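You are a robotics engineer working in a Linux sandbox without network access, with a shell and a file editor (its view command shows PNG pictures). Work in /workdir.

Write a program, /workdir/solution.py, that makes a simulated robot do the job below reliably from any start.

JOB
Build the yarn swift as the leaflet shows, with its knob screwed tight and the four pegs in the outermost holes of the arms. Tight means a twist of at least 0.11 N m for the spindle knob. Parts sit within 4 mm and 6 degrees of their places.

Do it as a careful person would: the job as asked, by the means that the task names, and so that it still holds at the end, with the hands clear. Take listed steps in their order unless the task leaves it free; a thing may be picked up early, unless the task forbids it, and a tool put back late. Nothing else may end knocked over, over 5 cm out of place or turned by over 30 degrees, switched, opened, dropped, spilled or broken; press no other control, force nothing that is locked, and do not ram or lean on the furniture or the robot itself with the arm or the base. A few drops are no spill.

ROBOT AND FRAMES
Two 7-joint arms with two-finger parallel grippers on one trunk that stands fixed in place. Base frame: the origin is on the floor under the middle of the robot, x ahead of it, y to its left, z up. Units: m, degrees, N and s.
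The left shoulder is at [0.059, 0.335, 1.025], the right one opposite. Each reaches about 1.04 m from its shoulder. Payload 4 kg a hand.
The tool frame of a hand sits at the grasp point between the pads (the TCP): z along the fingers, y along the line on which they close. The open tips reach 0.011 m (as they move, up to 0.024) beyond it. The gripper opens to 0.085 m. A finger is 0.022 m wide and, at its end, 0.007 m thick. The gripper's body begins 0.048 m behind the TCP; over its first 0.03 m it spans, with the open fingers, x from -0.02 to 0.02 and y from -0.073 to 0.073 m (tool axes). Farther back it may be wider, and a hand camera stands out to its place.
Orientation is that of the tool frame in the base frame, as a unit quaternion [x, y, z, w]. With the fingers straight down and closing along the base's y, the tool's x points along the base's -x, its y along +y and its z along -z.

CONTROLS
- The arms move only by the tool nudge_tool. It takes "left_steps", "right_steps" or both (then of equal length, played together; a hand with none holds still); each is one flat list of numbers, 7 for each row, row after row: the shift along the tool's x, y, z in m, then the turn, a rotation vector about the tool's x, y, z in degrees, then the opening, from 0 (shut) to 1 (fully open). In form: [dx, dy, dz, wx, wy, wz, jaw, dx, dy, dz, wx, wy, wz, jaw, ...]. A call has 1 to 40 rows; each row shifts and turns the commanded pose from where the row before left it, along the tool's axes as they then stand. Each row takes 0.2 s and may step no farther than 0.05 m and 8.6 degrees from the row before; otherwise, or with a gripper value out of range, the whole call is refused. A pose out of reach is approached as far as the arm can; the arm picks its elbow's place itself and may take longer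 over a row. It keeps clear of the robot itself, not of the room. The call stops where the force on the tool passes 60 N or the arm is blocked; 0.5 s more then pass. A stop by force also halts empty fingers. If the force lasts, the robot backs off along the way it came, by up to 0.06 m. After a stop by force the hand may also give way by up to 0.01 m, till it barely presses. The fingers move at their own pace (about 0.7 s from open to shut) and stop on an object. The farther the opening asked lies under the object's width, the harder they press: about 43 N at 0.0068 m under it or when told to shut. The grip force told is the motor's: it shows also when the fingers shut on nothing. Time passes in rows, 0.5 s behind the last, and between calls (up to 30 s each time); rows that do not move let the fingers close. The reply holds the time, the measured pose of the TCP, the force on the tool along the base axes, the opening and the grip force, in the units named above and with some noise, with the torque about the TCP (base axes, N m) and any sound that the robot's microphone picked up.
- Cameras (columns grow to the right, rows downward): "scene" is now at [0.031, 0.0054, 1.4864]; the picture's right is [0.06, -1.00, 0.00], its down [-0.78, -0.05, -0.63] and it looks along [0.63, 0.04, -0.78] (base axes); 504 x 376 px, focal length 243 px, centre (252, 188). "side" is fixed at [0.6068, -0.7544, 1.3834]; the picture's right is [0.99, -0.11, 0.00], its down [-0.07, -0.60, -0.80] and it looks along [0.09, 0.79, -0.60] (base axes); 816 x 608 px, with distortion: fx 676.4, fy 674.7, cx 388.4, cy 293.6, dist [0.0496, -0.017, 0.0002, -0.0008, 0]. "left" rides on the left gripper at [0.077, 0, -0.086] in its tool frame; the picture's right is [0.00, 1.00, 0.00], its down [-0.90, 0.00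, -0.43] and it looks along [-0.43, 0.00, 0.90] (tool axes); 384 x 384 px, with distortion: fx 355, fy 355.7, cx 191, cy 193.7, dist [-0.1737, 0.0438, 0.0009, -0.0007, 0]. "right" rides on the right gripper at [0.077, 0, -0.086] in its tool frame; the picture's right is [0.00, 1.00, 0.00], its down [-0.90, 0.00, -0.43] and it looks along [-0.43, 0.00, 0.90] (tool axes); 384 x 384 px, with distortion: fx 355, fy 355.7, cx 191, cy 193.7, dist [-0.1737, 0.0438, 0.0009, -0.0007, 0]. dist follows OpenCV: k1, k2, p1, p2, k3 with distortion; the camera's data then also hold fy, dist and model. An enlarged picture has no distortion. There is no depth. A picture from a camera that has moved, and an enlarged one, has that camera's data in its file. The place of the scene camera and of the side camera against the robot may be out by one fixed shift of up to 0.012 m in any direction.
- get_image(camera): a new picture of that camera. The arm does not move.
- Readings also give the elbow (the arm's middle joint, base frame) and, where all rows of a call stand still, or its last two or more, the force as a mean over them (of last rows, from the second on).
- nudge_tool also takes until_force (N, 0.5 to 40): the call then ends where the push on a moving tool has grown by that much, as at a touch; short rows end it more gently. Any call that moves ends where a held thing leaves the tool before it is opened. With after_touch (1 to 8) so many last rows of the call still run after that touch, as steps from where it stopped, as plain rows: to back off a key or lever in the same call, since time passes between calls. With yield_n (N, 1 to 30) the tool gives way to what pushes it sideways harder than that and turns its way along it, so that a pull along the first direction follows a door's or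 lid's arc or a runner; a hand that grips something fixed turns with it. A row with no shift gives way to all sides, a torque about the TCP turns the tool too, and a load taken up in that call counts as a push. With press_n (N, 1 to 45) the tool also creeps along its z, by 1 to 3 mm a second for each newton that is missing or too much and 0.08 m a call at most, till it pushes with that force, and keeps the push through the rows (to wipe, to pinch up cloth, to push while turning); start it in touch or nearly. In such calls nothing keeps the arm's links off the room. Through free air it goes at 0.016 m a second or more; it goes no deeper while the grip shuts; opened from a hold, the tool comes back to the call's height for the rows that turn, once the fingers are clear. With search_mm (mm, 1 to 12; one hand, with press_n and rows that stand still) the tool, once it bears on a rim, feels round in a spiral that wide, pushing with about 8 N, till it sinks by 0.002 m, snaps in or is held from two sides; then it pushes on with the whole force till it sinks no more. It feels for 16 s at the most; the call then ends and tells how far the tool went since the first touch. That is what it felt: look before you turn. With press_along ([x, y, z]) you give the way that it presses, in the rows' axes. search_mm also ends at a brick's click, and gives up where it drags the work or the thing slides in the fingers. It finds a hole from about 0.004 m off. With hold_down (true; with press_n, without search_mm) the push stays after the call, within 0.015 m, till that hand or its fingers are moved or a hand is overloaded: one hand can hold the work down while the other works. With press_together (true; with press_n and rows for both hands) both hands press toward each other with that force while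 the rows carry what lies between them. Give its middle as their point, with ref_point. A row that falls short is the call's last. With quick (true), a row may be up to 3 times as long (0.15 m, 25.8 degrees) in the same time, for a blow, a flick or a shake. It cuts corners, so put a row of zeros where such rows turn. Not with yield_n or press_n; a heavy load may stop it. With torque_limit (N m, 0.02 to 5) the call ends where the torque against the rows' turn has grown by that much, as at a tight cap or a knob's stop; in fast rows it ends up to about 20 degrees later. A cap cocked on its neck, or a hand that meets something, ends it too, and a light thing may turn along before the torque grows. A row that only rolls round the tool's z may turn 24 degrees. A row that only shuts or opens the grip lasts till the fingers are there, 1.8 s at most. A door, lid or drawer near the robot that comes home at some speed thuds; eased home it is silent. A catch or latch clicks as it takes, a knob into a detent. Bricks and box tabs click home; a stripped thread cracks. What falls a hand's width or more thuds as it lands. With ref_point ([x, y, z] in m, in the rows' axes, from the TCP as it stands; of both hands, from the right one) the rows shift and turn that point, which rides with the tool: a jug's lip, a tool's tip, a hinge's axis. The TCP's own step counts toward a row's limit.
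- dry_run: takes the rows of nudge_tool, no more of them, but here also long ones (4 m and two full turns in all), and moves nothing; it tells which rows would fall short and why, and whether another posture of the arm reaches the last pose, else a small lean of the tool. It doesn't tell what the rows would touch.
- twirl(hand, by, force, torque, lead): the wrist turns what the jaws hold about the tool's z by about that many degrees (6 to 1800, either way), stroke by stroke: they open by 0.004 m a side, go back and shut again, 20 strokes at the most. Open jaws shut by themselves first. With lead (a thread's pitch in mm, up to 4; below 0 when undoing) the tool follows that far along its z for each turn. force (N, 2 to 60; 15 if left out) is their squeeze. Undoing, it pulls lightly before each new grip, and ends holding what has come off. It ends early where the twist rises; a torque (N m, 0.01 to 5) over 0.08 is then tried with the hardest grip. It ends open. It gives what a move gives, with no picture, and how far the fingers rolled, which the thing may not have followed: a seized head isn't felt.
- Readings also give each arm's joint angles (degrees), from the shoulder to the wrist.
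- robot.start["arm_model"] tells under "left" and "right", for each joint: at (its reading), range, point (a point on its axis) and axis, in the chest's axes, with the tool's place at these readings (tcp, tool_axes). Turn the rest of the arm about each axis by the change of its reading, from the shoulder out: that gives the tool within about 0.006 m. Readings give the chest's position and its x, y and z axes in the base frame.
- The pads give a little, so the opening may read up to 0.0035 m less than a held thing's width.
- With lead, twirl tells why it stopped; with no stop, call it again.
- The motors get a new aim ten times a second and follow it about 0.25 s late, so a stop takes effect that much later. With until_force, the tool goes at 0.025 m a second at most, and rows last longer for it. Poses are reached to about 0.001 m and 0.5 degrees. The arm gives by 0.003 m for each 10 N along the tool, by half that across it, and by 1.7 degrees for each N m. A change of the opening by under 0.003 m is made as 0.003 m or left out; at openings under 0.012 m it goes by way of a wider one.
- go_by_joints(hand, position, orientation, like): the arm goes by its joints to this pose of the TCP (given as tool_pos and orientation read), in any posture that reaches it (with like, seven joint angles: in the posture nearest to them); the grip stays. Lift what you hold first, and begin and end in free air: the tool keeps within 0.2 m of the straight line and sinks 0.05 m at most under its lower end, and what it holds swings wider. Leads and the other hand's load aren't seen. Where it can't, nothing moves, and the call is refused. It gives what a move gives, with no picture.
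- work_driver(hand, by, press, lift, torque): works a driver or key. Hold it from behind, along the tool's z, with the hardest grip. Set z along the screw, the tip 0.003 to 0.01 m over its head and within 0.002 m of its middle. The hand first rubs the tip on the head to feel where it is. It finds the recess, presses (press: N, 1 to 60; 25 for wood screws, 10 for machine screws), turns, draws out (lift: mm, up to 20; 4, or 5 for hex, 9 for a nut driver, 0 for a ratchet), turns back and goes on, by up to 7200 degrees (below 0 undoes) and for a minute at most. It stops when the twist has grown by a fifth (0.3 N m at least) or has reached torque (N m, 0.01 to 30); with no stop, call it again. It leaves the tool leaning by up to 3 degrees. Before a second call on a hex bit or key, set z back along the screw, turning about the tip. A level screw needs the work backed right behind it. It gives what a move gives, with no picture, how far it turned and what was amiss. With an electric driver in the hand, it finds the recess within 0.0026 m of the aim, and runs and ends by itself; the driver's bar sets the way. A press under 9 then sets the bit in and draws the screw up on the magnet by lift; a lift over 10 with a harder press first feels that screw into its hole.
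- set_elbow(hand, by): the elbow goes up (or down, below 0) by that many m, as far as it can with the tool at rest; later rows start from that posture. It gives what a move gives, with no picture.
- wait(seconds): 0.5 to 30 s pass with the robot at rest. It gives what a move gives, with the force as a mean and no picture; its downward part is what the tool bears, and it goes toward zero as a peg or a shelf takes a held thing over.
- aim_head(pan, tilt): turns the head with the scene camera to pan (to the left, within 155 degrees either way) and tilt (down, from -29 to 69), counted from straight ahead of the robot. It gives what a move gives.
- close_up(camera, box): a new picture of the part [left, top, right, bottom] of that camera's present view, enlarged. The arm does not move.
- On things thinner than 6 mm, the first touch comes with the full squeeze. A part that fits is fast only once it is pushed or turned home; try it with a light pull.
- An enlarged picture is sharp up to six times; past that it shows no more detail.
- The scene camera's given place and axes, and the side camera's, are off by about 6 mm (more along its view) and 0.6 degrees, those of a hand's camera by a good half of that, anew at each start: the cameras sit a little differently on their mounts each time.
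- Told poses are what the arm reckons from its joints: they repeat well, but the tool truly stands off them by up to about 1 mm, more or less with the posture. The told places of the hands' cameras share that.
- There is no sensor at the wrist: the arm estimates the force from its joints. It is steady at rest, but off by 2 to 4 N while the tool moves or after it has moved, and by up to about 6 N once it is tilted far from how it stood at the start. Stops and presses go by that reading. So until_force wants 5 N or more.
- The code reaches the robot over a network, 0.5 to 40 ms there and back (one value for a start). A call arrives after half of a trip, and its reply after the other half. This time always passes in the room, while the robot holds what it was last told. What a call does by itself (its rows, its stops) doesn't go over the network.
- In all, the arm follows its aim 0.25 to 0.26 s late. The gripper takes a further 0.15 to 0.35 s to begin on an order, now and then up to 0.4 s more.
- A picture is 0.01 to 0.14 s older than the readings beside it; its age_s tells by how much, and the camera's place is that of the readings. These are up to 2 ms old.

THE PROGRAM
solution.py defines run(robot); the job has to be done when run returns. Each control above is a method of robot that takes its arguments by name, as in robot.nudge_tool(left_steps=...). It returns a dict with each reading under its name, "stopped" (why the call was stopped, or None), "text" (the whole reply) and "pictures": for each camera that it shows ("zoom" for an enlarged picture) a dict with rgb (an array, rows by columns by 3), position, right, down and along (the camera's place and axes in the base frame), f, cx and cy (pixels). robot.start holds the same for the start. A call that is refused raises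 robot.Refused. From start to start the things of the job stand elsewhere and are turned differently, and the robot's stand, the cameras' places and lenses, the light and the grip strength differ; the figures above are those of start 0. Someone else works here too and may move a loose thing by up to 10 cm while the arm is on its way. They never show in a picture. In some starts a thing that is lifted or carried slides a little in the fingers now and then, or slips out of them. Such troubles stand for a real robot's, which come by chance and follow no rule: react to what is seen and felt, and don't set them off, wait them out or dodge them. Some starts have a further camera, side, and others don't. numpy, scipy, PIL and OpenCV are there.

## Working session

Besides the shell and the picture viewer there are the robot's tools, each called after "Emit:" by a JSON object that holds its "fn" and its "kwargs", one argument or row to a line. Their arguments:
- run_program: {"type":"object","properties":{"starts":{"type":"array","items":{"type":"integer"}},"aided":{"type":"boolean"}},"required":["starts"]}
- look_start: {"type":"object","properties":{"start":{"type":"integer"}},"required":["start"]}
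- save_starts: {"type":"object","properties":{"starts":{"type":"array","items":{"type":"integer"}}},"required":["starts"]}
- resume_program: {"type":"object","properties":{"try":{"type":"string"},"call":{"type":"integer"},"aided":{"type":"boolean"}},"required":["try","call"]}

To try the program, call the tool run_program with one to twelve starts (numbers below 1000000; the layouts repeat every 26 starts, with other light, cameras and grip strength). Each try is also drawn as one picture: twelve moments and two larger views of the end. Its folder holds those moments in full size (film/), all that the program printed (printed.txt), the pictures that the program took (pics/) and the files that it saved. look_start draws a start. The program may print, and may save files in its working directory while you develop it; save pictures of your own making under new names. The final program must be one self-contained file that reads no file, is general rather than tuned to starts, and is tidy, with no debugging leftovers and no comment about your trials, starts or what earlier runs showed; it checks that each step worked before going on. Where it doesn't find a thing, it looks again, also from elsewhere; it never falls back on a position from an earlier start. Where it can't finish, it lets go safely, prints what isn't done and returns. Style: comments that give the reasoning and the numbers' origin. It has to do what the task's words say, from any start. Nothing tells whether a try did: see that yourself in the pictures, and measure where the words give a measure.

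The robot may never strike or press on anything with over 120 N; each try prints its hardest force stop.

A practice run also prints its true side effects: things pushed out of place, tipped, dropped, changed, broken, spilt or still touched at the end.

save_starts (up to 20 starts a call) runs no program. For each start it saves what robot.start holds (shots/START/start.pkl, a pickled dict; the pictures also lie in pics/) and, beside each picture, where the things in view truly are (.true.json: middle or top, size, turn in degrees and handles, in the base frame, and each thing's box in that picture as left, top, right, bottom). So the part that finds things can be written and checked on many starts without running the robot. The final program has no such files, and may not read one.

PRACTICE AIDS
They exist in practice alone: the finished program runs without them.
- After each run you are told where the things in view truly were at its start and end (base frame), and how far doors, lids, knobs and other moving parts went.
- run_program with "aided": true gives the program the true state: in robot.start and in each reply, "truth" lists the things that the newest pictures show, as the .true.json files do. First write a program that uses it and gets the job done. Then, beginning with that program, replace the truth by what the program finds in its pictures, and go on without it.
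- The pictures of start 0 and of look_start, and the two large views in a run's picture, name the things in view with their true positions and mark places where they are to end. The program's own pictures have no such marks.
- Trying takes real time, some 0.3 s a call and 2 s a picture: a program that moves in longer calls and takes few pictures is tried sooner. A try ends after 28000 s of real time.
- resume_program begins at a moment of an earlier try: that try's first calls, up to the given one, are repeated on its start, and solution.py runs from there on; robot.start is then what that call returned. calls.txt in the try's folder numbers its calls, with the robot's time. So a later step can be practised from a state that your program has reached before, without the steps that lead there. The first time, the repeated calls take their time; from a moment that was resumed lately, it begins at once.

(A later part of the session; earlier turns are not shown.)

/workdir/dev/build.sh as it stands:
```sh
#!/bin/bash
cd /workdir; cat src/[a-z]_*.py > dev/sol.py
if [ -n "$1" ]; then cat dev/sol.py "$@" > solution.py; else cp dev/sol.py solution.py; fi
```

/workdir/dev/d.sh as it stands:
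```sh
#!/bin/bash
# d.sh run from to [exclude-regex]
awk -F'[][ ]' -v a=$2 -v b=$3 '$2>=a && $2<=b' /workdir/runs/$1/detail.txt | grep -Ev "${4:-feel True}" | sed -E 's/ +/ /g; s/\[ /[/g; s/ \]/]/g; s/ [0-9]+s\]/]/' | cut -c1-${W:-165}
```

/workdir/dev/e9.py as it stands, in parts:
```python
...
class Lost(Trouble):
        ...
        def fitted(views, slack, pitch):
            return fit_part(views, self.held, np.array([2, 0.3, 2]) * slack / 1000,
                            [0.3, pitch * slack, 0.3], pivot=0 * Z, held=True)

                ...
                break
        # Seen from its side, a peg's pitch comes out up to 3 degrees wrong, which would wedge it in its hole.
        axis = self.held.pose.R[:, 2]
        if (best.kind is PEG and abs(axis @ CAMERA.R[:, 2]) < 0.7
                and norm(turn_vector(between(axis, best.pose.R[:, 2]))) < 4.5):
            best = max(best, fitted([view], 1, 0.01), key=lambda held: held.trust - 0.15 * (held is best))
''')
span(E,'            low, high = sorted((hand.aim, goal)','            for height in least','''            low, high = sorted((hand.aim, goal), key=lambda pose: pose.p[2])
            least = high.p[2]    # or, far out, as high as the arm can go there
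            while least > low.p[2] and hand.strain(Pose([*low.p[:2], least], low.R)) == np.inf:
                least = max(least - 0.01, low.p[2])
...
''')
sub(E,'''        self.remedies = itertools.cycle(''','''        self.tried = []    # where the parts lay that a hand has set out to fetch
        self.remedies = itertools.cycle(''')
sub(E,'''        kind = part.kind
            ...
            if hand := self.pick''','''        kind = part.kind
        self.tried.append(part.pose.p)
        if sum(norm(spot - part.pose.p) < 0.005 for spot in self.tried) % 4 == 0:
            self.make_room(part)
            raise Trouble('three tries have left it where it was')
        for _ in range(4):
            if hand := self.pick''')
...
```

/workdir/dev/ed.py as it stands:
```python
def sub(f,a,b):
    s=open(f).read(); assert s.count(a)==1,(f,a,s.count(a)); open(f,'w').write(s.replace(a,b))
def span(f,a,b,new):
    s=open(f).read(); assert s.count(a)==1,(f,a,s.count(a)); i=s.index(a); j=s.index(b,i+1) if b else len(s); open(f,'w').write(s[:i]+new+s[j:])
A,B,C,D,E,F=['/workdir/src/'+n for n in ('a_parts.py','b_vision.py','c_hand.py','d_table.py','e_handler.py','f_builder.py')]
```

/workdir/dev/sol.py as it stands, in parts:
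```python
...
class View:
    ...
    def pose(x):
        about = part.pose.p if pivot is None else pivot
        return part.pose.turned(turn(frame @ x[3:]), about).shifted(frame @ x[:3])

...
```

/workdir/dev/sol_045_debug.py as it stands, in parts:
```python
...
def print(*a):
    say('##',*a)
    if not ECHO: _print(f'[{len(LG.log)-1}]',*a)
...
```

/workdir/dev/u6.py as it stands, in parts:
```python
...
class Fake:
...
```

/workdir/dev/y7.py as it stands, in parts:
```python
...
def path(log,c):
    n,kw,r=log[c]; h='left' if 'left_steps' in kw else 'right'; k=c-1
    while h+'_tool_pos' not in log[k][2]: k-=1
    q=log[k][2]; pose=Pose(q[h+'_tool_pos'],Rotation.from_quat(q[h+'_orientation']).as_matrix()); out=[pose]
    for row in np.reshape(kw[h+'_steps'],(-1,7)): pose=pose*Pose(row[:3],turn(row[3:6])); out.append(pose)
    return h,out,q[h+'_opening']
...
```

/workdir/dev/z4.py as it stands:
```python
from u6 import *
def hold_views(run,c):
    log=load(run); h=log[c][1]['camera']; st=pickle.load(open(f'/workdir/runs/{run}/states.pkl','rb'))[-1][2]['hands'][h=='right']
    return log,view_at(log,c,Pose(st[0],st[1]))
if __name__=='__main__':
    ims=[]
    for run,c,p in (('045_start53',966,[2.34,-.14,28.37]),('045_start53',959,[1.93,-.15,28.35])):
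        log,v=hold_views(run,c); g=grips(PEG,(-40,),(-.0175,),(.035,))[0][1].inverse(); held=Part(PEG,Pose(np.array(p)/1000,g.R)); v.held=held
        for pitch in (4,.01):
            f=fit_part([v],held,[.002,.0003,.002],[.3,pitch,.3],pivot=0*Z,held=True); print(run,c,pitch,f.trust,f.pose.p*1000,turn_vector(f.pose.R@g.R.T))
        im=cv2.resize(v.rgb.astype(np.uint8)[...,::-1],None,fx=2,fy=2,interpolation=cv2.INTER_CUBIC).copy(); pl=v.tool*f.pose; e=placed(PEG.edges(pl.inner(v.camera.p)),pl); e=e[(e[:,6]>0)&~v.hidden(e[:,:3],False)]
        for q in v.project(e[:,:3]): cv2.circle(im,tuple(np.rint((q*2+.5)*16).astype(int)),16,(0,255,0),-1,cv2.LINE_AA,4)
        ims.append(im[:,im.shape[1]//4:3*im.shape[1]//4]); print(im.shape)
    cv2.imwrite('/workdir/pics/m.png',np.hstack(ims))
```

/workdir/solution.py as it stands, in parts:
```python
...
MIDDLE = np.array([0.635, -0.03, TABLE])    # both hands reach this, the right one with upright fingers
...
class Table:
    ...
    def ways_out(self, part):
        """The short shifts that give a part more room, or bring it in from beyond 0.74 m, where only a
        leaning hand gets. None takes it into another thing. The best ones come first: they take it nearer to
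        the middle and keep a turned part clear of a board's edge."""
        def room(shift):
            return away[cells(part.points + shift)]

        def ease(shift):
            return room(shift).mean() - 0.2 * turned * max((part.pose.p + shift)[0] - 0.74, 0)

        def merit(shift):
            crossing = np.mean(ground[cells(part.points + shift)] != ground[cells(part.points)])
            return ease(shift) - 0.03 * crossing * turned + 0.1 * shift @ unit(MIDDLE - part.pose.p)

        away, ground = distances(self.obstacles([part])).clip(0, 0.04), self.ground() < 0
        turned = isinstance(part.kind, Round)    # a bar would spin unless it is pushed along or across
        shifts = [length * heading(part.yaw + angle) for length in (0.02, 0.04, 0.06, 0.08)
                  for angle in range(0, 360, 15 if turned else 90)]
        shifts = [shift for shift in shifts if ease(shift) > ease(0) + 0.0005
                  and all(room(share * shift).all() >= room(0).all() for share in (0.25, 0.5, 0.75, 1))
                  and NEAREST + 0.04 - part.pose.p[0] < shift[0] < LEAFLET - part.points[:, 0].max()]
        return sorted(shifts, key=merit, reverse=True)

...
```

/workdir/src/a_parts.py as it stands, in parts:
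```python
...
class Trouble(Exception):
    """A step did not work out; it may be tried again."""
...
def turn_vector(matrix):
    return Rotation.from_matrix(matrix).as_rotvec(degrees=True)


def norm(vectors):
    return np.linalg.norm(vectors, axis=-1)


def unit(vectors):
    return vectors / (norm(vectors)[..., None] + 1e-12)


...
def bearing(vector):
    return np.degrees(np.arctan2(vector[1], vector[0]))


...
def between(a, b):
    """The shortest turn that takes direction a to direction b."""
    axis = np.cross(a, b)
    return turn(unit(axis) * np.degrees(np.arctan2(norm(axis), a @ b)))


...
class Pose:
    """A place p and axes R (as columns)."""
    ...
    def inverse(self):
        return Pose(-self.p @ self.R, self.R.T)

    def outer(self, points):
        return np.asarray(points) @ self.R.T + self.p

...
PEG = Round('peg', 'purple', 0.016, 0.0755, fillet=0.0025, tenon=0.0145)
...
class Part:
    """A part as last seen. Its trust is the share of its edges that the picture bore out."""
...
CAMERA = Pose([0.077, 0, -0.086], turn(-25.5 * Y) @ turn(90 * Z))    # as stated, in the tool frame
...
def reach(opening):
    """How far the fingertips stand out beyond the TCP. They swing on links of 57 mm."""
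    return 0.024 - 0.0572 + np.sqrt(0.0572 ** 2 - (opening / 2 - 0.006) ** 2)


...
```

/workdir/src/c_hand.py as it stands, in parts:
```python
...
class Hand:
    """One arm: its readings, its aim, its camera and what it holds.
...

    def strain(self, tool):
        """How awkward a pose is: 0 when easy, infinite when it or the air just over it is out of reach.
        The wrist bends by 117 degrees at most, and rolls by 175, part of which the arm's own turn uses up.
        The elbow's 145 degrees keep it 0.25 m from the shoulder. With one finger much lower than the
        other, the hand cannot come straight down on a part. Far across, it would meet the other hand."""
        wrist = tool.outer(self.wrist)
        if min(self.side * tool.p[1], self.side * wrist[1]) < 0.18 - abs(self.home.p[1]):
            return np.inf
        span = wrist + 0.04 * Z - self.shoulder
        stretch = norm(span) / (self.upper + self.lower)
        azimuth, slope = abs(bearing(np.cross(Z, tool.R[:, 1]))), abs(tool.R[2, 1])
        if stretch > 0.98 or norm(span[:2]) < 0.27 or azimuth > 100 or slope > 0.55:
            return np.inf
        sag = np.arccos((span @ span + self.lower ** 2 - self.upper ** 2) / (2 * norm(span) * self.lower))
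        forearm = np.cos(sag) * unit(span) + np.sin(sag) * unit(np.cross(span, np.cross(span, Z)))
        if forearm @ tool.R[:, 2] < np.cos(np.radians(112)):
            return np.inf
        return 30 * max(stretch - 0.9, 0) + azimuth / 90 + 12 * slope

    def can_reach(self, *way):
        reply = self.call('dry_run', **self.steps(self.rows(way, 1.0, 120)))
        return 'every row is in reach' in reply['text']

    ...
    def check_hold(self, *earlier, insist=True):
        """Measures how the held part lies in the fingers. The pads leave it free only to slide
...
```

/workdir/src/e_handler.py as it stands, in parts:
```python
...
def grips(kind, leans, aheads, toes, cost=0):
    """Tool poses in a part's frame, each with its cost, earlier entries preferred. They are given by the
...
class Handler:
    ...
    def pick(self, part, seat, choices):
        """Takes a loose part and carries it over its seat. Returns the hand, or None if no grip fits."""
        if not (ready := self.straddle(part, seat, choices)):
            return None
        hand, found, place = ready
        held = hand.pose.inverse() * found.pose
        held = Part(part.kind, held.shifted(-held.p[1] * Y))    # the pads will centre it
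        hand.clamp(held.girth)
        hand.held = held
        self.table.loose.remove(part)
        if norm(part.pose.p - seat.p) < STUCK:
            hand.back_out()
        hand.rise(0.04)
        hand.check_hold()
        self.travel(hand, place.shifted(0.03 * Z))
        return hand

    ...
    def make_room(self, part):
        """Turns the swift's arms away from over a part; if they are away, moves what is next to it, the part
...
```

```bash
cd /workdir; cat > dev/e10.py <<'E'
import sys; sys.path.insert(0,'dev')
from ed import *
span(C,'    def strain(self','    def can_reach','''    def stretch(self, tool):
        """The share of the arm's length that the air just over a pose takes; infinite if it is out of reach.
        The wrist bends by 117 degrees at most, and the elbow's 145 keep it 0.25 m from the shoulder."""
        span = tool.outer(self.wrist) + 0.04 * Z - self.shoulder
        share = norm(span) / (self.upper + self.lower)
        if share > 0.98 or norm(span[:2]) < 0.27:
            return np.inf
        sag = np.arccos((span @ span + self.lower ** 2 - self.upper ** 2) / (2 * norm(span) * self.lower))
        forearm = np.cos(sag) * unit(span) + np.sin(sag) * unit(np.cross(span, np.cross(span, Z)))
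        return share if forearm @ tool.R[:, 2] > np.cos(np.radians(112)) else np.inf

    def strain(self, tool):
        """How awkward a pose is: 0 when easy, infinite when it won't do. The wrist rolls by 175 degrees, part
        of which the arm's own turn uses up. With one finger much lower than the other, the hand cannot come
        straight down on a part. Within 0.18 m of the other hand's home, it would meet that hand."""
        azimuth, slope = abs(bearing(np.cross(Z, tool.R[:, 1]))), abs(tool.R[2, 1])
        across = -min(self.side * tool.p[1], self.side * tool.outer(self.wrist)[1])
        if azimuth > 100 or slope > 0.55 or across > abs(self.home.p[1]) - 0.18:
            return np.inf
        return 30 * max(self.stretch(tool) - 0.9, 0) + azimuth / 90 + 12 * slope

''')
sub(E,'hand.strain(Pose([*low.p[:2], least], low.R)) == np.inf','hand.stretch(Pose([*low.p[:2], least], low.R)) == np.inf')
sub(E,"        self.tried = []    # where the parts lay that a hand has set out to fetch\n","        self.errands = 0    # how often a hand has set out for a part since one last got hold of it\n")
sub(E,'''        self.tried.append(part.pose.p)
        if sum(norm(spot - part.pose.p) < 0.005 for spot in self.tried) % 4 == 0:
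            self.make_room(part)
            raise Trouble('three tries have left it where it was')
''','''        self.errands += 1
        if self.errands % 4 == 0:    # after three in vain, something has to change
            self.make_room(part)
            raise Trouble('the fingers cannot get hold of it')
''')
sub(E,"        hand.held = held\n        self.table.loose.remove(part)","        hand.held, self.errands = held, 0\n        self.table.loose.remove(part)")
sub(C,'''        # Seen from its side, a peg's pitch comes out up to 3 degrees wrong, which would wedge it in its hole.
        axis = self.held.pose.R[:, 2]
        if (best.kind is PEG and abs(axis @ CAMERA.R[:, 2]) < 0.7
                and norm(turn_vector(between(axis, best.pose.R[:, 2]))) < 4.5):
            best = max(best, fitted([view], 1, 0.01), key=lambda held: held.trust - 0.15 * (held is best))
''','''        # From its side, a peg's pitch is measured up to 3 degrees wrong, enough to wedge it in its hole.
        # Unless it has clearly turned, it is taken to lie as it was gripped.
        axis = self.held.pose.R[:, 2]
        side_on = best.kind is PEG and abs(axis @ CAMERA.R[:, 2]) < 0.7
        if side_on and norm(turn_vector(between(axis, best.pose.R[:, 2]))) < 4.5:
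            if (held := fitted([view], 1, 0.01)).trust > best.trust - 0.15:
                best = held
''')
E
python3 dev/e10.py; dev/build.sh; awk 'length>110{print FILENAME": "FNR": "length}' src/*; grep -n "errands" src/*; W=170 dev/d.sh 045_start38 830 1150 'feel|rocked|inspect|swift|confirm' | head -70
```

```text
src/e_handler.py:128:        self.errands = 0    # how often a hand has set out for a part since one last got hold of it
src/e_handler.py:317:        hand.held, self.errands = held, 0
src/e_handler.py:385:        self.errands += 1
src/e_handler.py:386:        if self.errands % 4 == 0:    # after three in vain, something has to change
[843] stock peg872,-115/90
[843] ## fetch peg [871.9 -114.9 748.3] tilt 90.0 q 0.84 | err [4.9 -4.9 -7.] tilt 90 yaw -41
[843] plan peg [871.9 -114.9 748.3] tilt 90.0 q 0.84 | err [4.9 -4.9 -7.] tilt 90 None
[843] neighbour False
[850] stop: stopped in row 24 (right hand): the force on the tool changed by as mu
[852] push True peg [846. -39.2 748.3] tilt 90.0 q 0.84 | err [-21. 70.8 -7.] tilt 90
[852] ## peg: the fingers had no room to grip it
[860] stock peg861,-78/90
[905] stock peg861,-79/90
[905] ## fetch peg [861.2 -79.1 748.1] tilt 90.0 q 0.84 | err [4.2 -5.1 -7.1] tilt 90 yaw -41
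[905] plan peg [861.2 -79.1 748.1] tilt 90.0 q 0.84 | err [4.2 -5.1 -7.1] tilt 90 None
[909] plan peg [522.8 -137.3 855.8] tilt 0.0 q 1.00 | err [-2.2 -0.3 0.5] tilt 0 ('left', 0, 22, np.float64(0.036), '->', -60, 22)
[918] plan peg [523.8 -137.4 854.7] tilt 0.0 q 1.00 | err [-1.2 -0.4 -0.5] tilt 0 ('left', 0, 22, np.float64(0.036), '->', -60, 22)
[926] turned arms -11.4
[926] ## peg: the fingers had no room to grip it
[933] stock peg861,-79/90
[976] stock peg861,-79/90
[976] ## fetch peg [861.4 -79. 748.1] tilt 90.0 q 0.86 | err [4.4 -5. -7.2] tilt 90 yaw -41
[976] plan peg [861.4 -79. 748.1] tilt 90.0 q 0.86 | err [4.4 -5. -7.2] tilt 90 None
[976] neighbour False
[985] push True peg [816.5 -12.8 748.1] tilt 90.0 q 0.86 | err [-40.5 61.2 -7.2] tilt 90
[985] ## peg: the fingers had no room to grip it
[991] stock peg863,-60/90(0.74)
[1034] stock peg864,-61/90
[1034] ## fetch peg [863.7 -60.7 748.1] tilt 90.0 q 0.83 | err [4.7 -5.7 -7.1] tilt 90 yaw -41
[1034] plan peg [863.7 -60.7 748.1] tilt 90.0 q 0.83 | err [4.7 -5.7 -7.1] tilt 90 None
[1034] neighbour False
[1043] push True peg [803.5 -8. 748.1] tilt 90.0 q 0.83 | err [-55.5 47. -7.1] tilt 90
[1043] ## peg: the fingers had no room to grip it
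[1049] stock peg858,-47/90(0.74)
[1092] stock peg858,-47/90
[1092] ## fetch peg [858.3 -47.3 748.2] tilt 90.0 q 0.84 | err [5.3 -5.3 -7.] tilt 90 yaw -39
[1092] plan peg [858.3 -47.3 748.2] tilt 90.0 q 0.84 | err [5.3 -5.3 -7.] tilt 90 None
[1092] neighbour False
[1101] push True peg [811.8 -9.4 748.2] tilt 90.0 q 0.84 | err [-41.2 32.6 -7.] tilt 90
[1101] ## peg: the fingers had no room to grip it
[1107] stock peg820,-5/90
[1150] stock peg819,-5/90
[1150] ## fetch peg [818.9 -5.3 750.4] tilt 90.0 q 0.86 | err [2.9 -6.3 -4.8] tilt 90 yaw -53
[1150] plan peg [818.9 -5.3 750.4] tilt 90.0 q 0.86 | err [2.9 -6.3 -4.8] tilt 90 None
```

```bash
cd /workdir; cat > dev/e11.py <<'E'
import sys; sys.path.insert(0,'dev')
from ed import *
sub(D,'''        leaning hand gets. None takes it into another thing. The best ones come first: they take it nearer to
        the middle and keep a turned part clear of a board's edge."""''','''        leaning hand gets. None takes it into another thing. The best ones come first: they take it nearer to
        the middle, keep a turned part clear of a board's edge, and meet a lying peg squarely from its side,
        where a finger does not glance off."""''')
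sub(D,'''            return ease(shift) - 0.03 * crossing * turned + 0.1 * shift @ unit(MIDDLE - part.pose.p)
''','''            snags = crossing * turned + abs(unit(shift) @ part.pose.R[:, 2]) * (part.kind is PEG)
            return ease(shift) - 0.03 * snags + 0.1 * shift @ unit(MIDDLE - part.pose.p)
''')
E
python3 dev/e11.py; dev/build.sh; awk 'length>110{print FILENAME": "FNR": "length}' src/*; python3 -m pyflakes solution.py 2>&1 | head; cat dev/x5.py | head -40; cat dev/y5.py | head -40
```

```text
python3.13: No module named pyflakes
# kinematic Monte Carlo: one loose part is shifted by up to 10 cm; can every part still be fetched?
from u6 import *
from w5 import full
import sys, copy
class Mock(Builder):
    def travel(s,h,g,goes=0): pass
    def make_way(s,h=None): pass
    def descend(s,h,t): s.acts.append('push')
    def pick(s,part,seat,choices):
        th=s.table.obstacles([part]); pl=s.plan(part,seat,takings(part,choices,s.hands,th),th)
        if not pl: return None
        s.table.loose.remove(part); s._p=part; return pl[0]
    def put_down(s,h,seat):
        p=Part(s._p.kind,seat); s.table.loose.append(p); s.acts.append('aside '+p.kind.name[:3]+('v' if p.flipped else '')); return p
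    def slide_swift(s,sh): s.table.move_swift(sh); s.acts.append('slide')
    def turn_arms(s,a): s.table.move_swift(0*Z,a,LOWER_ARM); s.acts.append('turn')
def mock(b0):
    b=Mock(b0.hands[0].robot); T=b.table; b.acts=[]
    for a in('loose','built','fixtures'): setattr(T,a,[Part(p.kind,p.pose,p.trust) for p in getattr(b0.table,a)])
    T.bare=b0.table.bare
    for h in b.hands:
        for n in('grip','feel','move','rise'): setattr(h,n,lambda *a,**k:None)
    return b
if __name__=='__main__':
  g=np.random.default_rng(int(sys.argv[1])); steps=[int(x) for x in sys.argv[2].split(',')]; N=int(sys.argv[3])
  for run in ('033_start4','033_start12','033_start23','033_start10','033_start16','033_start19'):
   for i in steps:
    kind,flipped,angle,h=STACK[i-2]; b0=full(run,i)
    for n in range(N):
        b=mock(b0); T=b.table
        mine=lambda:sorted((p for p in T.loose if p.kind is kind and p.flipped==flipped),key=lambda p:p.pose.p[0])[0]
        for _ in range(3000):
            cand=[p for p in T.loose if p.kind not in(PEG,WASHER) and norm(p.pose.p-mine().pose.p)<.25]
            if not cand: continue
            m=cand[g.integers(len(cand))]; sh=g.uniform(.02,.1)*heading(g.uniform(0,360)); q=Part(m.kind,m.pose.shifted(sh))
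            if q.pose.p[0]<.53 or q.points[:,0].max()>.93: continue
            d=min(q.gap(o) for o in T.loose+T.built+T.fixtures if o is not m and norm(o.pose.p-q.pose.p)<.4)
            dm=d if m is mine() else q.gap(mine())
            if d>.006 and dm<.018: break
        else: continue
# a peg lies anywhere on the table, three are built in
from x5 import *
g=np.random.default_rng(int(sys.argv[1])); b0=state('044_start44',17); N=int(sys.argv[2]); print([h.upper+h.lower for h in b0.hands],b0.hands[0].wrist)
for n in range(N):
    b=mock(b0); T=b.table; T.loose=[]
    while True:
        p=Part(PEG,Pose([g.uniform(.53,.89),g.uniform(-.55,.3),.748],turn(g.uniform(0,360)*Z)@turn(90*Y)))
        if (T.ground()[cells(p.points)]<0).mean()>.5: p.pose=p.pose.shifted(.006*Z)
        if min(p.gap(o) for o in T.feet+T.fixtures)>.004 and p.points[:,0].max()<.92: break
    T.loose=[p]; p0=p.pose; t=time.process_time(); ok=False
    hole=[h for h in itertools.product(T.arms,(1,-1)) if all(norm(q.pose.p-peg_seat(*h).p)>.02 for q in T.pegs)][0]
    for att in range(11):
        try: b.fetch(T.loose[0],peg_seat(*hole)); ok=True; break
        except Trouble as e: pass
    print((p0.p*1000).round()[:2],round(bearing(p0.R[:,2])),'OK' if ok else 'FAIL',att,b.acts,'%.0fs'%(time.process_time()-t),flush=True)
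```

```bash
cd /workdir; (timeout 200 python3 dev/y5.py 1 14 > /tmp/a.txt 2>&1 & timeout 200 python3 dev/x5.py 2 2,3,5 1 > /tmp/b.txt 2>&1; wait); cut -c1-150 /tmp/a.txt /tmp/b.txt; cat > dev/z6.py <<'E'
from z4 import *
for run,cs in (('045_start53',(959,966,969)),):
    g=grips(PEG,(-40,),(-.0175,),(.035,))[0][1].inverse(); held=Part(PEG,g)
    for c in cs:
        log,v=hold_views(run,c); h=Hand(Fake(log[0][2]),'right'); h.held=held; v.held=held; h.look=lambda *a:v; h.check_hold(); held=h.held
        print(c,held.trust,held.pose.p*1000,turn_vector(held.pose.R@g.R.T))
E
python3 dev/z6.py
```

```text
[np.float64(0.735173418983627), np.float64(0.7351815364657074)] [-0.   -0.   -0.31]
[714. 258.] 52 OK 0 ['aside peg'] 1s
[ 872. -285.] 152 OK 0 [] 0s
[ 828. -202.] -162 OK 0 ['aside peg'] 0s
[540.  90.] -166 OK 1 ['turn', 'aside peg'] 2s
[ 693. -436.] 145 OK 0 [] 0s
[ 603. -327.] -90 OK 0 [] 0s
[ 630. -413.] -11 OK 0 ['aside peg'] 1s
[ 716. -452.] -136 OK 0 [] 0s
[810. -29.] -30 OK 0 ['aside peg'] 1s
[ 544. -101.] 165 OK 2 ['turn', 'push'] 1s
[ 743. -329.] -58 OK 0 ['aside peg'] 1s
[ 713. -116.] -89 OK 4 ['turn', 'push', 'turn', 'slide'] 1s
[583. 147.] -114 OK 0 ['aside peg'] 0s
[ 813. -387.] -71 OK 0 ['aside peg'] 0s
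033_start4 cross foot v moved arm  [-71. -25.] gap 11 OK 1 ['aside arm'] 1s
033_start4 spacer  moved spacer  [ 36. -23.] gap 6 OK 0 [] 0s
033_start4 arm  moved arm  [ 6. 24.] gap 12 OK 1 ['push', 'aside arm'] 1s
033_start12 cross foot v moved cross foot v [ 60. -42.] gap 17 OK 0 [] 0s
033_start12 spacer  moved spacer  [22. 32.] gap 17 OK 0 [] 0s
033_start12 arm  moved arm v [-47. -21.] gap 17 OK 0 [] 0s
033_start23 cross foot v moved cross foot v [35. 15.] gap 15 OK 0 [] 0s
033_start23 spacer  moved spacer  [21. 61.] gap 15 OK 0 [] 0s
033_start23 arm  moved arm v [-67. -32.] gap 7 OK 0 ['aside arm'] 0s
033_start10 cross foot v moved arm  [  2. -20.] gap 14 OK 0 [] 0s
033_start10 spacer  moved spacer  [ 10. -26.] gap 16 OK 0 [] 0s
033_start10 arm  moved arm  [15. 22.] gap 13 OK 1 ['aside armv'] 1s
033_start16 cross foot v moved cross foot v [17. 24.] gap 10 OK 1 ['aside arm'] 1s
033_start16 spacer  moved spacer  [33. 42.] gap 13 OK 0 [] 0s
033_start16 arm  moved arm  [57. 21.] gap 14 OK 1 ['aside armv'] 1s
033_start19 cross foot v moved cross foot v [-87.  17.] gap 7 OK 1 ['aside arm'] 1s
033_start19 spacer  moved spacer  [ 70. -24.] gap 8 OK 0 [] 0s
033_start19 arm  moved arm v [ 31. -24.] gap 7 OK 0 [] 0s
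959 0.9550561797752809 [ 1.45 -0.13 28.68] [ 0.21 -0.   -0.12]
966 0.8314606741573034 [ 1.23 -0.13 29.14] [ 0.13 -0.   -0.07]
969 0.8764044943820225 [ 1.25 -0.15 29.07] [ 0.   -0.   -0.12]
```

```bash
cd /workdir; dev/build.sh; cp -r src dev/src_v9; grep -c "development" solution.py
```

```text
0
```

Emit:
{"fn": "run_program", "kwargs": {
  "starts": [64,65,66,67,68,69,70,71,72,73,74,75]
}}

```text
start 64: the program ran to its end; ended at 1290 s after 843 calls; force stops 0; side effects: none; picture: runs/053_start64/film.png
truly, at the start (base frame, m): spindle foot middle [0.705, -0.149, 0.789], turned -137.0 degrees; cross foot middle [0.706, 0.182, 0.758], turned 2.0 degrees; spindle spacer middle [0.61, -0.385, 0.761], turned -90.0 degrees; nylon washer middle [0.735, -0.385, 0.757], turned -90.0 degrees; nylon washer middle [0.795, -0.385, 0.757], turned -90.0 degrees; swift arm middle [0.704, 0.25, 0.755], turned 2.0 degrees; swift arm middle [0.701, 0.315, 0.755], turned 2.0 degrees; yarn peg middle [0.615, -0.305, 0.792], turned -90.0 degrees; yarn peg middle [0.672, -0.305, 0.792], turned -90.0 degrees; yarn peg middle [0.729, -0.305, 0.792], turned -90.0 degrees; yarn peg middle [0.786, -0.305, 0.792], turned -90.0 degrees; spindle knob middle [0.535, -0.323, 0.751], turned -56.0 degrees; peg board middle [0.7, -0.345, 0.751], turned -90.0 degrees; arm board middle [0.704, 0.25, 0.743], turned -88.0 degrees
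truly, at the end (base frame, m): spindle foot middle [0.635, -0.03, 0.789], turned -89.0 degrees; cross foot middle [0.635, -0.03, 0.752], turned 1.0 degrees; spindle spacer middle [0.635, -0.03, 0.779], turned -84.0 degrees; nylon washer middle [0.635, -0.03, 0.797], turned -84.0 degrees; nylon washer middle [0.635, -0.03, 0.821], turned 74.0 degrees; swift arm middle [0.635, -0.029, 0.809], turned 135.0 degrees; swift arm middle [0.635, -0.029, 0.809], turned -134.0 degrees; yarn peg middle [0.525, 0.082, 0.848], turned 59.0 degrees; yarn peg middle [0.743, 0.083, 0.847], turned 46.0 degrees; yarn peg middle [0.744, -0.138, 0.848], turned -46.0 degrees; yarn peg middle [0.527, -0.14, 0.849], turned -133.0 degrees; spindle knob middle [0.635, -0.03, 0.836], turned -56.0 degrees; peg board middle [0.7, -0.345, 0.751], turned -90.0 degrees; arm board middle [0.704, 0.25, 0.743], turned -88.0 degrees
The swift is built.

start 65: the program ran to its end; ended at 1279 s after 842 calls; force stops 0; side effects: none; picture: runs/053_start65/film.png
truly, at the start (base frame, m): spindle foot middle [0.698, -0.164, 0.789], turned 172.0 degrees; cross foot middle [0.713, 0.178, 0.758], turned 172.0 degrees; spindle spacer middle [0.536, -0.341, 0.755], turned 61.0 degrees; nylon washer middle [0.735, -0.385, 0.757], turned -90.0 degrees; nylon washer middle [0.795, -0.385, 0.757], turned -90.0 degrees; swift arm middle [0.686, 0.25, 0.755], turned 0.0 degrees; swift arm middle [0.687, 0.316, 0.755], turned 0.0 degrees; yarn peg middle [0.615, -0.305, 0.792], turned -90.0 degrees; yarn peg middle [0.672, -0.305, 0.792], turned -90.0 degrees; yarn peg middle [0.729, -0.305, 0.792], turned -90.0 degrees; yarn peg middle [0.786, -0.305, 0.792], turned -90.0 degrees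; spindle knob middle [0.667, -0.346, 0.757], turned -92.0 degrees; peg board middle [0.7, -0.345, 0.751], turned -90.0 degrees; arm board middle [0.686, 0.25, 0.743], turned -90.0 degrees
truly, at the end (base frame, m): spindle foot middle [0.631, -0.031, 0.789], turned -89.0 degrees; cross foot middle [0.631, -0.032, 0.752], turned -179.0 degrees; spindle spacer middle [0.631, -0.031, 0.779], turned 57.0 degrees; nylon washer middle [0.631, -0.031, 0.797], turned -93.0 degrees; nylon washer middle [0.63, -0.032, 0.821], turned 78.0 degrees; swift arm middle [0.63, -0.031, 0.809], turned 135.0 degrees; swift arm middle [0.63, -0.031, 0.809], turned -134.0 degrees; yarn peg middle [0.52, 0.08, 0.848], turned 59.0 degrees; yarn peg middle [0.737, 0.081, 0.849], turned 46.0 degrees; yarn peg middle [0.74, -0.14, 0.848], turned -47.0 degrees; yarn peg middle [0.523, -0.143, 0.847], turned -133.0 degrees; spindle knob middle [0.63, -0.031, 0.836], turned -166.0 degrees; peg board middle [0.7, -0.345, 0.751], turned -90.0 degrees; arm board middle [0.686, 0.25, 0.743], turned -90.0 degrees
The swift is built.

start 66: the program ran to its end; ended at 1341 s after 876 calls; force stops 0; side effects: none; picture: runs/053_start66/film.png
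truly, at the start (base frame, m): spindle foot middle [0.726, 0.078, 0.789], turned -160.0 degrees; cross foot middle [0.7, 0.328, 0.758], turned 0.0 degrees; spindle spacer middle [0.549, -0.235, 0.755], turned -74.0 degrees; nylon washer middle [0.735, -0.235, 0.757], turned -90.0 degrees; nylon washer middle [0.795, -0.235, 0.757], turned -90.0 degrees; swift arm middle [0.7, 0.396, 0.755], turned 0.0 degrees; swift arm middle [0.7, 0.462, 0.755], turned 0.0 degrees; yarn peg middle [0.615, -0.155, 0.792], turned -90.0 degrees; yarn peg middle [0.672, -0.155, 0.792], turned -90.0 degrees; yarn peg middle [0.729, -0.155, 0.792], turned -90.0 degrees; yarn peg middle [0.786, -0.155, 0.792], turned -90.0 degrees; spindle knob middle [0.544, -0.162, 0.751], turned -113.0 degrees
truly, at the end (base frame, m): spindle foot middle [0.633, 0.038, 0.789], turned -89.0 degrees; cross foot middle [0.633, 0.038, 0.752], turned 0.0 degrees; spindle spacer middle [0.633, 0.038, 0.779], turned -75.0 degrees; nylon washer middle [0.633, 0.038, 0.797], turned -105.0 degrees; nylon washer middle [0.633, 0.038, 0.821], turned 75.0 degrees; swift arm middle [0.633, 0.039, 0.809], turned 135.0 degrees; swift arm middle [0.633, 0.039, 0.809], turned -134.0 degrees; yarn peg middle [0.523, 0.149, 0.848], turned 30.0 degrees; yarn peg middle [0.74, 0.152, 0.847], turned 47.0 degrees; yarn peg middle [0.743, -0.071, 0.848], turned -47.0 degrees; yarn peg middle [0.526, -0.073, 0.849], turned -133.0 degrees; spindle knob middle [0.633, 0.038, 0.836], turned -127.0 degrees; arm board middle [0.7, 0.396, 0.743], turned -90.0 degrees; peg board middle [0.7, -0.195, 0.751], turned -90.0 degrees
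truly, parts that move: gift box front wall turns from 90 (shut) to 0 (open) degrees: -0 at the start, -0 to -0 on the way, -0 at the end
spacer: it is no longer where it was
The swift is built.

start 67: the program ran to its end; ended at 1318 s after 862 calls; force stops 0; side effects: none; picture: runs/053_start67/film.png
truly, at the start (base frame, m): spindle foot middle [0.712, -0.017, 0.789], turned 84.0 degrees; cross foot middle [0.687, 0.229, 0.758], turned -3.0 degrees; spindle spacer middle [0.535, -0.253, 0.755], turned -82.0 degrees; nylon washer middle [0.735, -0.335, 0.757], turned -90.0 degrees; nylon washer middle [0.795, -0.335, 0.757], turned -90.0 degrees; swift arm middle [0.748, 0.301, 0.755], turned 176.0 degrees; swift arm middle [0.694, 0.363, 0.755], turned -3.0 degrees; yarn peg middle [0.615, -0.255, 0.792], turned -90.0 degrees; yarn peg middle [0.672, -0.255, 0.792], turned -90.0 degrees; yarn peg middle [0.729, -0.255, 0.792], turned -90.0 degrees; yarn peg middle [0.786, -0.255, 0.792], turned -90.0 degrees; spindle knob middle [0.583, -0.327, 0.757], turned 95.0 degrees
truly, at the end (base frame, m): spindle foot middle [0.634, -0.031, 0.789], turned 90.0 degrees; cross foot middle [0.634, -0.031, 0.752], turned 0.0 degrees; spindle spacer middle [0.634, -0.031, 0.779], turned -76.0 degrees; nylon washer middle [0.634, -0.031, 0.797], turned -76.0 degrees; nylon washer middle [0.634, -0.031, 0.821], turned 74.0 degrees; swift arm middle [0.634, -0.03, 0.809], turned -46.0 degrees; swift arm middle [0.634, -0.03, 0.809], turned -135.0 degrees; yarn peg middle [0.526, 0.083, 0.848], turned 60.0 degrees; yarn peg middle [0.744, 0.081, 0.847], turned 47.0 degrees; yarn peg middle [0.742, -0.141, 0.848], turned -47.0 degrees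; yarn peg middle [0.524, -0.14, 0.849], turned -133.0 degrees; spindle knob middle [0.634, -0.031, 0.836], turned 97.0 degrees; arm board middle [0.69, 0.297, 0.743], turned -93.0 degrees; peg board middle [0.7, -0.295, 0.751], turned -90.0 degrees
The swift is built.

start 68: the program ran to its end; ended at 1284 s after 838 calls; force stops 0; side effects: none; picture: runs/053_start68/film.png
truly, at the start (base frame, m): spindle foot middle [0.686, -0.066, 0.789], turned -117.0 degrees; cross foot middle [0.698, 0.229, 0.758], turned 0.0 degrees; spindle spacer middle [0.539, -0.265, 0.755], turned 80.0 degrees; nylon washer middle [0.735, -0.335, 0.757], turned -90.0 degrees; nylon washer middle [0.795, -0.335, 0.757], turned -90.0 degrees; swift arm middle [0.698, 0.297, 0.755], turned 0.0 degrees; swift arm middle [0.697, 0.363, 0.755], turned 0.0 degrees; yarn peg middle [0.615, -0.255, 0.792], turned -90.0 degrees; yarn peg middle [0.672, -0.255, 0.792], turned -90.0 degrees; yarn peg middle [0.729, -0.255, 0.792], turned -90.0 degrees; yarn peg middle [0.786, -0.255, 0.792], turned -90.0 degrees; spindle knob middle [0.544, -0.331, 0.751], turned 8.0 degrees; arm board middle [0.698, 0.297, 0.743], turned -90.0 degrees; peg board middle [0.7, -0.295, 0.751], turned -90.0 degrees
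truly, at the end (base frame, m): spindle foot middle [0.636, -0.032, 0.789], turned -88.0 degrees; cross foot middle [0.636, -0.032, 0.752], turned 1.0 degrees; spindle spacer middle [0.635, -0.032, 0.779], turned 84.0 degrees; nylon washer middle [0.635, -0.032, 0.797], turned -96.0 degrees; nylon washer middle [0.636, -0.032, 0.821], turned 70.0 degrees; swift arm middle [0.636, -0.032, 0.809], turned 135.0 degrees; swift arm middle [0.636, -0.032, 0.809], turned -133.0 degrees; yarn peg middle [0.527, 0.077, 0.848], turned 60.0 degrees; yarn peg middle [0.743, 0.081, 0.847], turned 46.0 degrees; yarn peg middle [0.747, -0.14, 0.848], turned -47.0 degrees; yarn peg middle [0.53, -0.144, 0.849], turned -133.0 degrees; spindle knob middle [0.636, -0.032, 0.836], turned 11.0 degrees; arm board middle [0.698, 0.297, 0.743], turned -90.0 degrees; peg board middle [0.7, -0.295, 0.751], turned -90.0 degrees
The swift is built.

start 69: the program ran to its end; ended at 1254 s after 820 calls; force stops 0; side effects: none; picture: runs/053_start69/film.png
truly, at the start (base frame, m): spindle foot middle [0.689, -0.127, 0.789], turned 50.0 degrees; cross foot middle [0.693, 0.184, 0.758], turned -4.0 degrees; spindle spacer middle [0.563, -0.305, 0.758], turned 29.0 degrees; nylon washer middle [0.735, -0.385, 0.757], turned -90.0 degrees; nylon washer middle [0.795, -0.385, 0.757], turned -90.0 degrees; swift arm middle [0.698, 0.252, 0.755], turned -4.0 degrees; swift arm middle [0.703, 0.317, 0.755], turned -4.0 degrees; yarn peg middle [0.615, -0.305, 0.792], turned -90.0 degrees; yarn peg middle [0.672, -0.305, 0.792], turned -90.0 degrees; yarn peg middle [0.729, -0.305, 0.792], turned -90.0 degrees; yarn peg middle [0.786, -0.305, 0.792], turned -90.0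 degrees; spindle knob middle [0.672, -0.385, 0.757], turned 0.0 degrees; peg board middle [0.7, -0.345, 0.751], turned -90.0 degrees; arm board middle [0.698, 0.252, 0.743], turned -94.0 degrees
truly, at the end (base frame, m): spindle foot middle [0.633, -0.03, 0.789], turned 89.0 degrees; cross foot middle [0.633, -0.03, 0.752], turned -2.0 degrees; spindle spacer middle [0.633, -0.03, 0.779], turned 27.0 degrees; nylon washer middle [0.633, -0.03, 0.797], turned -93.0 degrees; nylon washer middle [0.634, -0.029, 0.821], turned 73.0 degrees; swift arm middle [0.634, -0.029, 0.809], turned 135.0 degrees; swift arm middle [0.634, -0.029, 0.809], turned -134.0 degrees; yarn peg middle [0.524, 0.081, 0.848], turned 14.0 degrees; yarn peg middle [0.741, 0.084, 0.847], turned 48.0 degrees; yarn peg middle [0.743, -0.138, 0.848], turned -45.0 degrees; yarn peg middle [0.527, -0.141, 0.849], turned -132.0 degrees; spindle knob middle [0.633, -0.03, 0.836], turned -15.0 degrees; peg board middle [0.7, -0.345, 0.751], turned -90.0 degrees; arm board middle [0.698, 0.252, 0.743], turned -94.0 degrees
The swift is built.

start 70: the program ran to its end; ended at 133 s after 126 calls; force stops 0; side effects: none; picture: runs/053_start70/film.png
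truly, at the start (base frame, m): spindle foot middle [0.712, 0.071, 0.789], turned -179.0 degrees; cross foot middle [0.713, 0.227, 0.758], turned -178.0 degrees; spindle spacer middle [0.566, -0.342, 0.759], turned -78.0 degrees; nylon washer middle [0.735, -0.335, 0.757], turned -90.0 degrees; nylon washer middle [0.795, -0.335, 0.757], turned -90.0 degrees; swift arm middle [0.705, 0.3, 0.755], turned 0.0 degrees; swift arm middle [0.705, 0.366, 0.755], turned 0.0 degrees; yarn peg middle [0.615, -0.255, 0.792], turned -90.0 degrees; yarn peg middle [0.672, -0.255, 0.792], turned -90.0 degrees; yarn peg middle [0.729, -0.255, 0.792], turned -90.0 degrees; yarn peg middle [0.786, -0.255, 0.792], turned -90.0 degrees; spindle knob middle [0.684, -0.343, 0.757], turned 73.0 degrees; arm board middle [0.705, 0.3, 0.743], turned -90.0 degrees
truly, at the end (base frame, m): spindle foot middle [0.712, 0.071, 0.789], turned -179.0 degrees; cross foot middle [0.713, 0.227, 0.758], turned -178.0 degrees; spindle spacer middle [0.566, -0.342, 0.759], turned -78.0 degrees; nylon washer middle [0.735, -0.335, 0.757], turned -90.0 degrees; nylon washer middle [0.795, -0.335, 0.757], turned -90.0 degrees; swift arm middle [0.705, 0.3, 0.755], turned 0.0 degrees; swift arm middle [0.705, 0.366, 0.755], turned 0.0 degrees; yarn peg middle [0.615, -0.255, 0.792], turned -90.0 degrees; yarn peg middle [0.672, -0.255, 0.792], turned -90.0 degrees; yarn peg middle [0.729, -0.255, 0.792], turned -90.0 degrees; yarn peg middle [0.786, -0.255, 0.792], turned -90.0 degrees; spindle knob middle [0.684, -0.343, 0.757], turned 73.0 degrees; arm board middle [0.705, 0.3, 0.743], turned -90.0 degrees; peg board middle [0.7, -0.295, 0.751], turned -90.0 degrees
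spindle foot: there is no room on the table
spindle foot: there is no room on the table
spindle foot: there is no room on the table
spindle foot: there is no room on the table
spindle foot: there is no room on the table
spindle foot: there is no room on the table
spindle foot: there is no room on the table
spindle foot: there is no room on the table
spindle foot: there is no room on the table
spindle foot: there is no room on the table
spindle foot: there is no room on the table
spindle foot: there is no room on the table
spindle foot: there is no room on the table
spindle foot: there is no room on the table
spindle foot: there is no room on the table
spindle foot: there is no room on the table
spindle foot: there is no room on the table
spindle foot: there is no room on the table
spindle foot: there is no room on the table
spindle foot: there is no room on the table
Gave up at: spindle foot. Not built in: 1 x spindle foot, 1 x cross foot, 2 x arm, 1 x spacer, 2 x washer, 1 x knob, 4 x peg.

start 71: the program ran to its end; ended at 1337 s after 870 calls; force stops 0; side effects: none; picture: runs/053_start71/film.png
truly, at the start (base frame, m): spindle foot middle [0.68, 0.033, 0.789], turned -44.0 degrees; cross foot middle [0.693, 0.28, 0.758], turned 2.0 degrees; spindle spacer middle [0.535, -0.216, 0.755], turned 161.0 degrees; nylon washer middle [0.735, -0.285, 0.757], turned -90.0 degrees; nylon washer middle [0.795, -0.285, 0.757], turned -90.0 degrees; swift arm middle [0.66, 0.344, 0.755], turned 5.0 degrees; swift arm middle [0.688, 0.414, 0.755], turned 2.0 degrees; yarn peg middle [0.615, -0.205, 0.792], turned -90.0 degrees; yarn peg middle [0.672, -0.205, 0.792], turned -90.0 degrees; yarn peg middle [0.729, -0.205, 0.792], turned -90.0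 degrees; yarn peg middle [0.786, -0.205, 0.792], turned -90.0 degrees; spindle knob middle [0.672, -0.285, 0.757], turned 0.0 degrees; peg board middle [0.7, -0.245, 0.751], turned -90.0 degrees; arm board middle [0.69, 0.348, 0.743], turned -88.0 degrees
truly, at the end (base frame, m): spindle foot middle [0.633, -0.01, 0.789], turned -91.0 degrees; cross foot middle [0.634, -0.011, 0.752], turned -1.0 degrees; spindle spacer middle [0.633, -0.01, 0.779], turned 168.0 degrees; nylon washer middle [0.633, -0.01, 0.797], turned -72.0 degrees; nylon washer middle [0.634, -0.01, 0.821], turned 76.0 degrees; swift arm middle [0.633, -0.009, 0.809], turned 133.0 degrees; swift arm middle [0.633, -0.009, 0.809], turned -136.0 degrees; yarn peg middle [0.528, 0.104, 0.848], turned 60.0 degrees; yarn peg middle [0.745, 0.099, 0.847], turned 46.0 degrees; yarn peg middle [0.74, -0.122, 0.848], turned -47.0 degrees; yarn peg middle [0.523, -0.118, 0.849], turned -133.0 degrees; spindle knob middle [0.633, -0.01, 0.836], turned -15.0 degrees; arm board middle [0.69, 0.348, 0.743], turned -88.0 degrees; peg board middle [0.7, -0.245, 0.751], turned -90.0 degrees
The swift is built.

start 72: the program ran to its end; ended at 1444 s after 942 calls; force stops 0; side effects: none; picture: runs/053_start72/film.png
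truly, at the start (base frame, m): spindle foot middle [0.706, -0.007, 0.789], turned 98.0 degrees; cross foot middle [0.705, 0.182, 0.758], turned 0.0 degrees; spindle spacer middle [0.609, -0.356, 0.761], turned -107.0 degrees; nylon washer middle [0.735, -0.385, 0.757], turned -90.0 degrees; nylon washer middle [0.795, -0.385, 0.757], turned -90.0 degrees; swift arm middle [0.705, 0.25, 0.755], turned 0.0 degrees; swift arm middle [0.705, 0.316, 0.755], turned 0.0 degrees; yarn peg middle [0.615, -0.305, 0.792], turned -90.0 degrees; yarn peg middle [0.672, -0.305, 0.792], turned -90.0 degrees; yarn peg middle [0.729, -0.305, 0.792], turned -90.0 degrees; yarn peg middle [0.786, -0.305, 0.792], turned -90.0 degrees; spindle knob middle [0.552, -0.285, 0.751], turned 10.0 degrees; peg board middle [0.7, -0.345, 0.751], turned -90.0 degrees; arm board middle [0.705, 0.25, 0.743], turned -90.0 degrees
truly, at the end (base frame, m): spindle foot middle [0.634, -0.029, 0.789], turned 90.0 degrees; cross foot middle [0.635, -0.028, 0.752], turned 0.0 degrees; spindle spacer middle [0.635, -0.028, 0.779], turned -148.0 degrees; nylon washer middle [0.635, -0.028, 0.797], turned -88.0 degrees; nylon washer middle [0.635, -0.028, 0.821], turned 75.0 degrees; swift arm middle [0.634, -0.029, 0.809], turned 134.0 degrees; swift arm middle [0.634, -0.029, 0.809], turned -135.0 degrees; yarn peg middle [0.526, 0.083, 0.848], turned 60.0 degrees; yarn peg middle [0.743, 0.082, 0.849], turned 46.0 degrees; yarn peg middle [0.743, -0.14, 0.848], turned -137.0 degrees; yarn peg middle [0.526, -0.14, 0.847], turned -132.0 degrees; spindle knob middle [0.634, -0.029, 0.836], turned 12.0 degrees; peg board middle [0.7, -0.345, 0.751], turned -90.0 degrees; arm board middle [0.705,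 0.25, 0.743], turned -90.0 degrees
peg: it slipped out of the fingers
The swift is built.

start 73: the program ran to its end; ended at 1312 s after 854 calls; force stops 0; side effects: none; picture: runs/053_start73/film.png
truly, at the start (base frame, m): spindle foot middle [0.73, 0.071, 0.789], turned 130.0 degrees; cross foot middle [0.701, 0.278, 0.758], turned -2.0 degrees; spindle spacer middle [0.562, -0.22, 0.758], turned 71.0 degrees; nylon washer middle [0.735, -0.285, 0.757], turned -90.0 degrees; nylon washer middle [0.795, -0.285, 0.757], turned -90.0 degrees; swift arm middle [0.754, 0.339, 0.755], turned -177.0 degrees; swift arm middle [0.705, 0.412, 0.755], turned -2.0 degrees; yarn peg middle [0.615, -0.205, 0.792], turned -90.0 degrees; yarn peg middle [0.672, -0.205, 0.792], turned -90.0 degrees; yarn peg middle [0.729, -0.205, 0.792], turned -90.0 degrees; yarn peg middle [0.786, -0.205, 0.792], turned -90.0 degrees; spindle knob middle [0.678, -0.265, 0.757], turned 114.0 degrees; peg board middle [0.7, -0.245, 0.751], turned -90.0 degrees
truly, at the end (base frame, m): spindle foot middle [0.632, -0.009, 0.789], turned 90.0 degrees; cross foot middle [0.632, -0.009, 0.752], turned 0.0 degrees; spindle spacer middle [0.633, -0.009, 0.779], turned 71.0 degrees; nylon washer middle [0.633, -0.009, 0.797], turned -79.0 degrees; nylon washer middle [0.632, -0.008, 0.821], turned 73.0 degrees; swift arm middle [0.632, -0.008, 0.809], turned -46.0 degrees; swift arm middle [0.632, -0.008, 0.809], turned -135.0 degrees; yarn peg middle [0.525, 0.105, 0.848], turned 60.0 degrees; yarn peg middle [0.742, 0.102, 0.847], turned 46.0 degrees; yarn peg middle [0.74, -0.119, 0.848], turned -47.0 degrees; yarn peg middle [0.523, -0.117, 0.849], turned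 -134.0 degrees; spindle knob middle [0.632, -0.009, 0.836], turned 69.0 degrees; arm board middle [0.703, 0.346, 0.743], turned -92.0 degrees; peg board middle [0.7, -0.245, 0.751], turned -90.0 degrees
The swift is built.

start 74: the program ran to its end; ended at 1273 s after 838 calls; force stops 0; side effects: none; picture: runs/053_start74/film.png
truly, at the start (base frame, m): spindle foot middle [0.683, -0.05, 0.789], turned -93.0 degrees; cross foot middle [0.702, 0.233, 0.758], turned 1.0 degrees; spindle spacer middle [0.61, -0.335, 0.761], turned -90.0 degrees; nylon washer middle [0.735, -0.335, 0.757], turned -90.0 degrees; nylon washer middle [0.795, -0.335, 0.757], turned -90.0 degrees; swift arm middle [0.701, 0.301, 0.755], turned 1.0 degrees; swift arm middle [0.7, 0.367, 0.755], turned 1.0 degrees; yarn peg middle [0.615, -0.255, 0.792], turned -90.0 degrees; yarn peg middle [0.672, -0.255, 0.792], turned -90.0 degrees; yarn peg middle [0.729, -0.255, 0.792], turned -90.0 degrees; yarn peg middle [0.786, -0.255, 0.792], turned -90.0 degrees; spindle knob middle [0.533, -0.266, 0.751], turned 88.0 degrees; arm board middle [0.701, 0.301, 0.743], turned -89.0 degrees; peg board middle [0.7, -0.295, 0.751], turned -90.0 degrees
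truly, at the end (base frame, m): spindle foot middle [0.635, -0.03, 0.789], turned -90.0 degrees; cross foot middle [0.635, -0.03, 0.752], turned 0.0 degrees; spindle spacer middle [0.635, -0.03, 0.779], turned -89.0 degrees; nylon washer middle [0.635, -0.03, 0.797], turned -89.0 degrees; nylon washer middle [0.635, -0.029, 0.821], turned 74.0 degrees; swift arm middle [0.635, -0.029, 0.809], turned 134.0 degrees; swift arm middle [0.635, -0.029, 0.809], turned -135.0 degrees; yarn peg middle [0.528, 0.083, 0.848], turned 59.0 degrees; yarn peg middle [0.744, 0.082, 0.847], turned 25.0 degrees; yarn peg middle [0.743, -0.14, 0.848], turned -69.0 degrees; yarn peg middle [0.526, -0.139, 0.849], turned -132.0 degrees; spindle knob middle [0.635, -0.03, 0.836], turned 87.0 degrees; arm board middle [0.701, 0.301, 0.743], turned -89.0 degrees; peg board middle [0.7, -0.295, 0.751], turned -90.0 degrees
The swift is built.

start 75: the program ran to its end; ended at 1305 s after 852 calls; force stops 0; side effects: none; picture: runs/053_start75/film.png
truly, at the start (base frame, m): spindle foot middle [0.708, 0.074, 0.789], turned 20.0 degrees; cross foot middle [0.673, 0.211, 0.758], turned -5.0 degrees; spindle spacer middle [0.543, -0.309, 0.755], turned -6.0 degrees; nylon washer middle [0.735, -0.335, 0.757], turned -90.0 degrees; nylon washer middle [0.795, -0.335, 0.757], turned -90.0 degrees; swift arm middle [0.705, 0.297, 0.755], turned 4.0 degrees; swift arm middle [0.701, 0.363, 0.755], turned 4.0 degrees; yarn peg middle [0.615, -0.255, 0.792], turned -90.0 degrees; yarn peg middle [0.672, -0.255, 0.792], turned -90.0 degrees; yarn peg middle [0.729, -0.255, 0.792], turned -90.0 degrees; yarn peg middle [0.786, -0.255, 0.792], turned -90.0 degrees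; spindle knob middle [0.686, -0.314, 0.757], turned 59.0 degrees; peg board middle [0.7, -0.295, 0.751], turned -90.0 degrees
truly, at the end (base frame, m): spindle foot middle [0.634, -0.029, 0.789], turned 91.0 degrees; cross foot middle [0.634, -0.029, 0.752], turned 0.0 degrees; spindle spacer middle [0.635, -0.029, 0.779], turned -7.0 degrees; nylon washer middle [0.635, -0.029, 0.797], turned -97.0 degrees; nylon washer middle [0.635, -0.029, 0.821], turned 74.0 degrees; swift arm middle [0.635, -0.028, 0.809], turned 135.0 degrees; swift arm middle [0.635, -0.029, 0.809], turned -134.0 degrees; yarn peg middle [0.526, 0.083, 0.848], turned 60.0 degrees; yarn peg middle [0.743, 0.083, 0.847], turned 47.0 degrees; yarn peg middle [0.744, -0.139, 0.848], turned -48.0 degrees; yarn peg middle [0.527, -0.139, 0.849], turned -134.0 degrees; spindle knob middle [0.634, -0.029, 0.836], turned 16.0 degrees; arm board middle [0.705, 0.297, 0.743], turned -86.0 degrees; peg board middle [0.7, -0.295, 0.751], turned -90.0 degrees
The swift is built.
```

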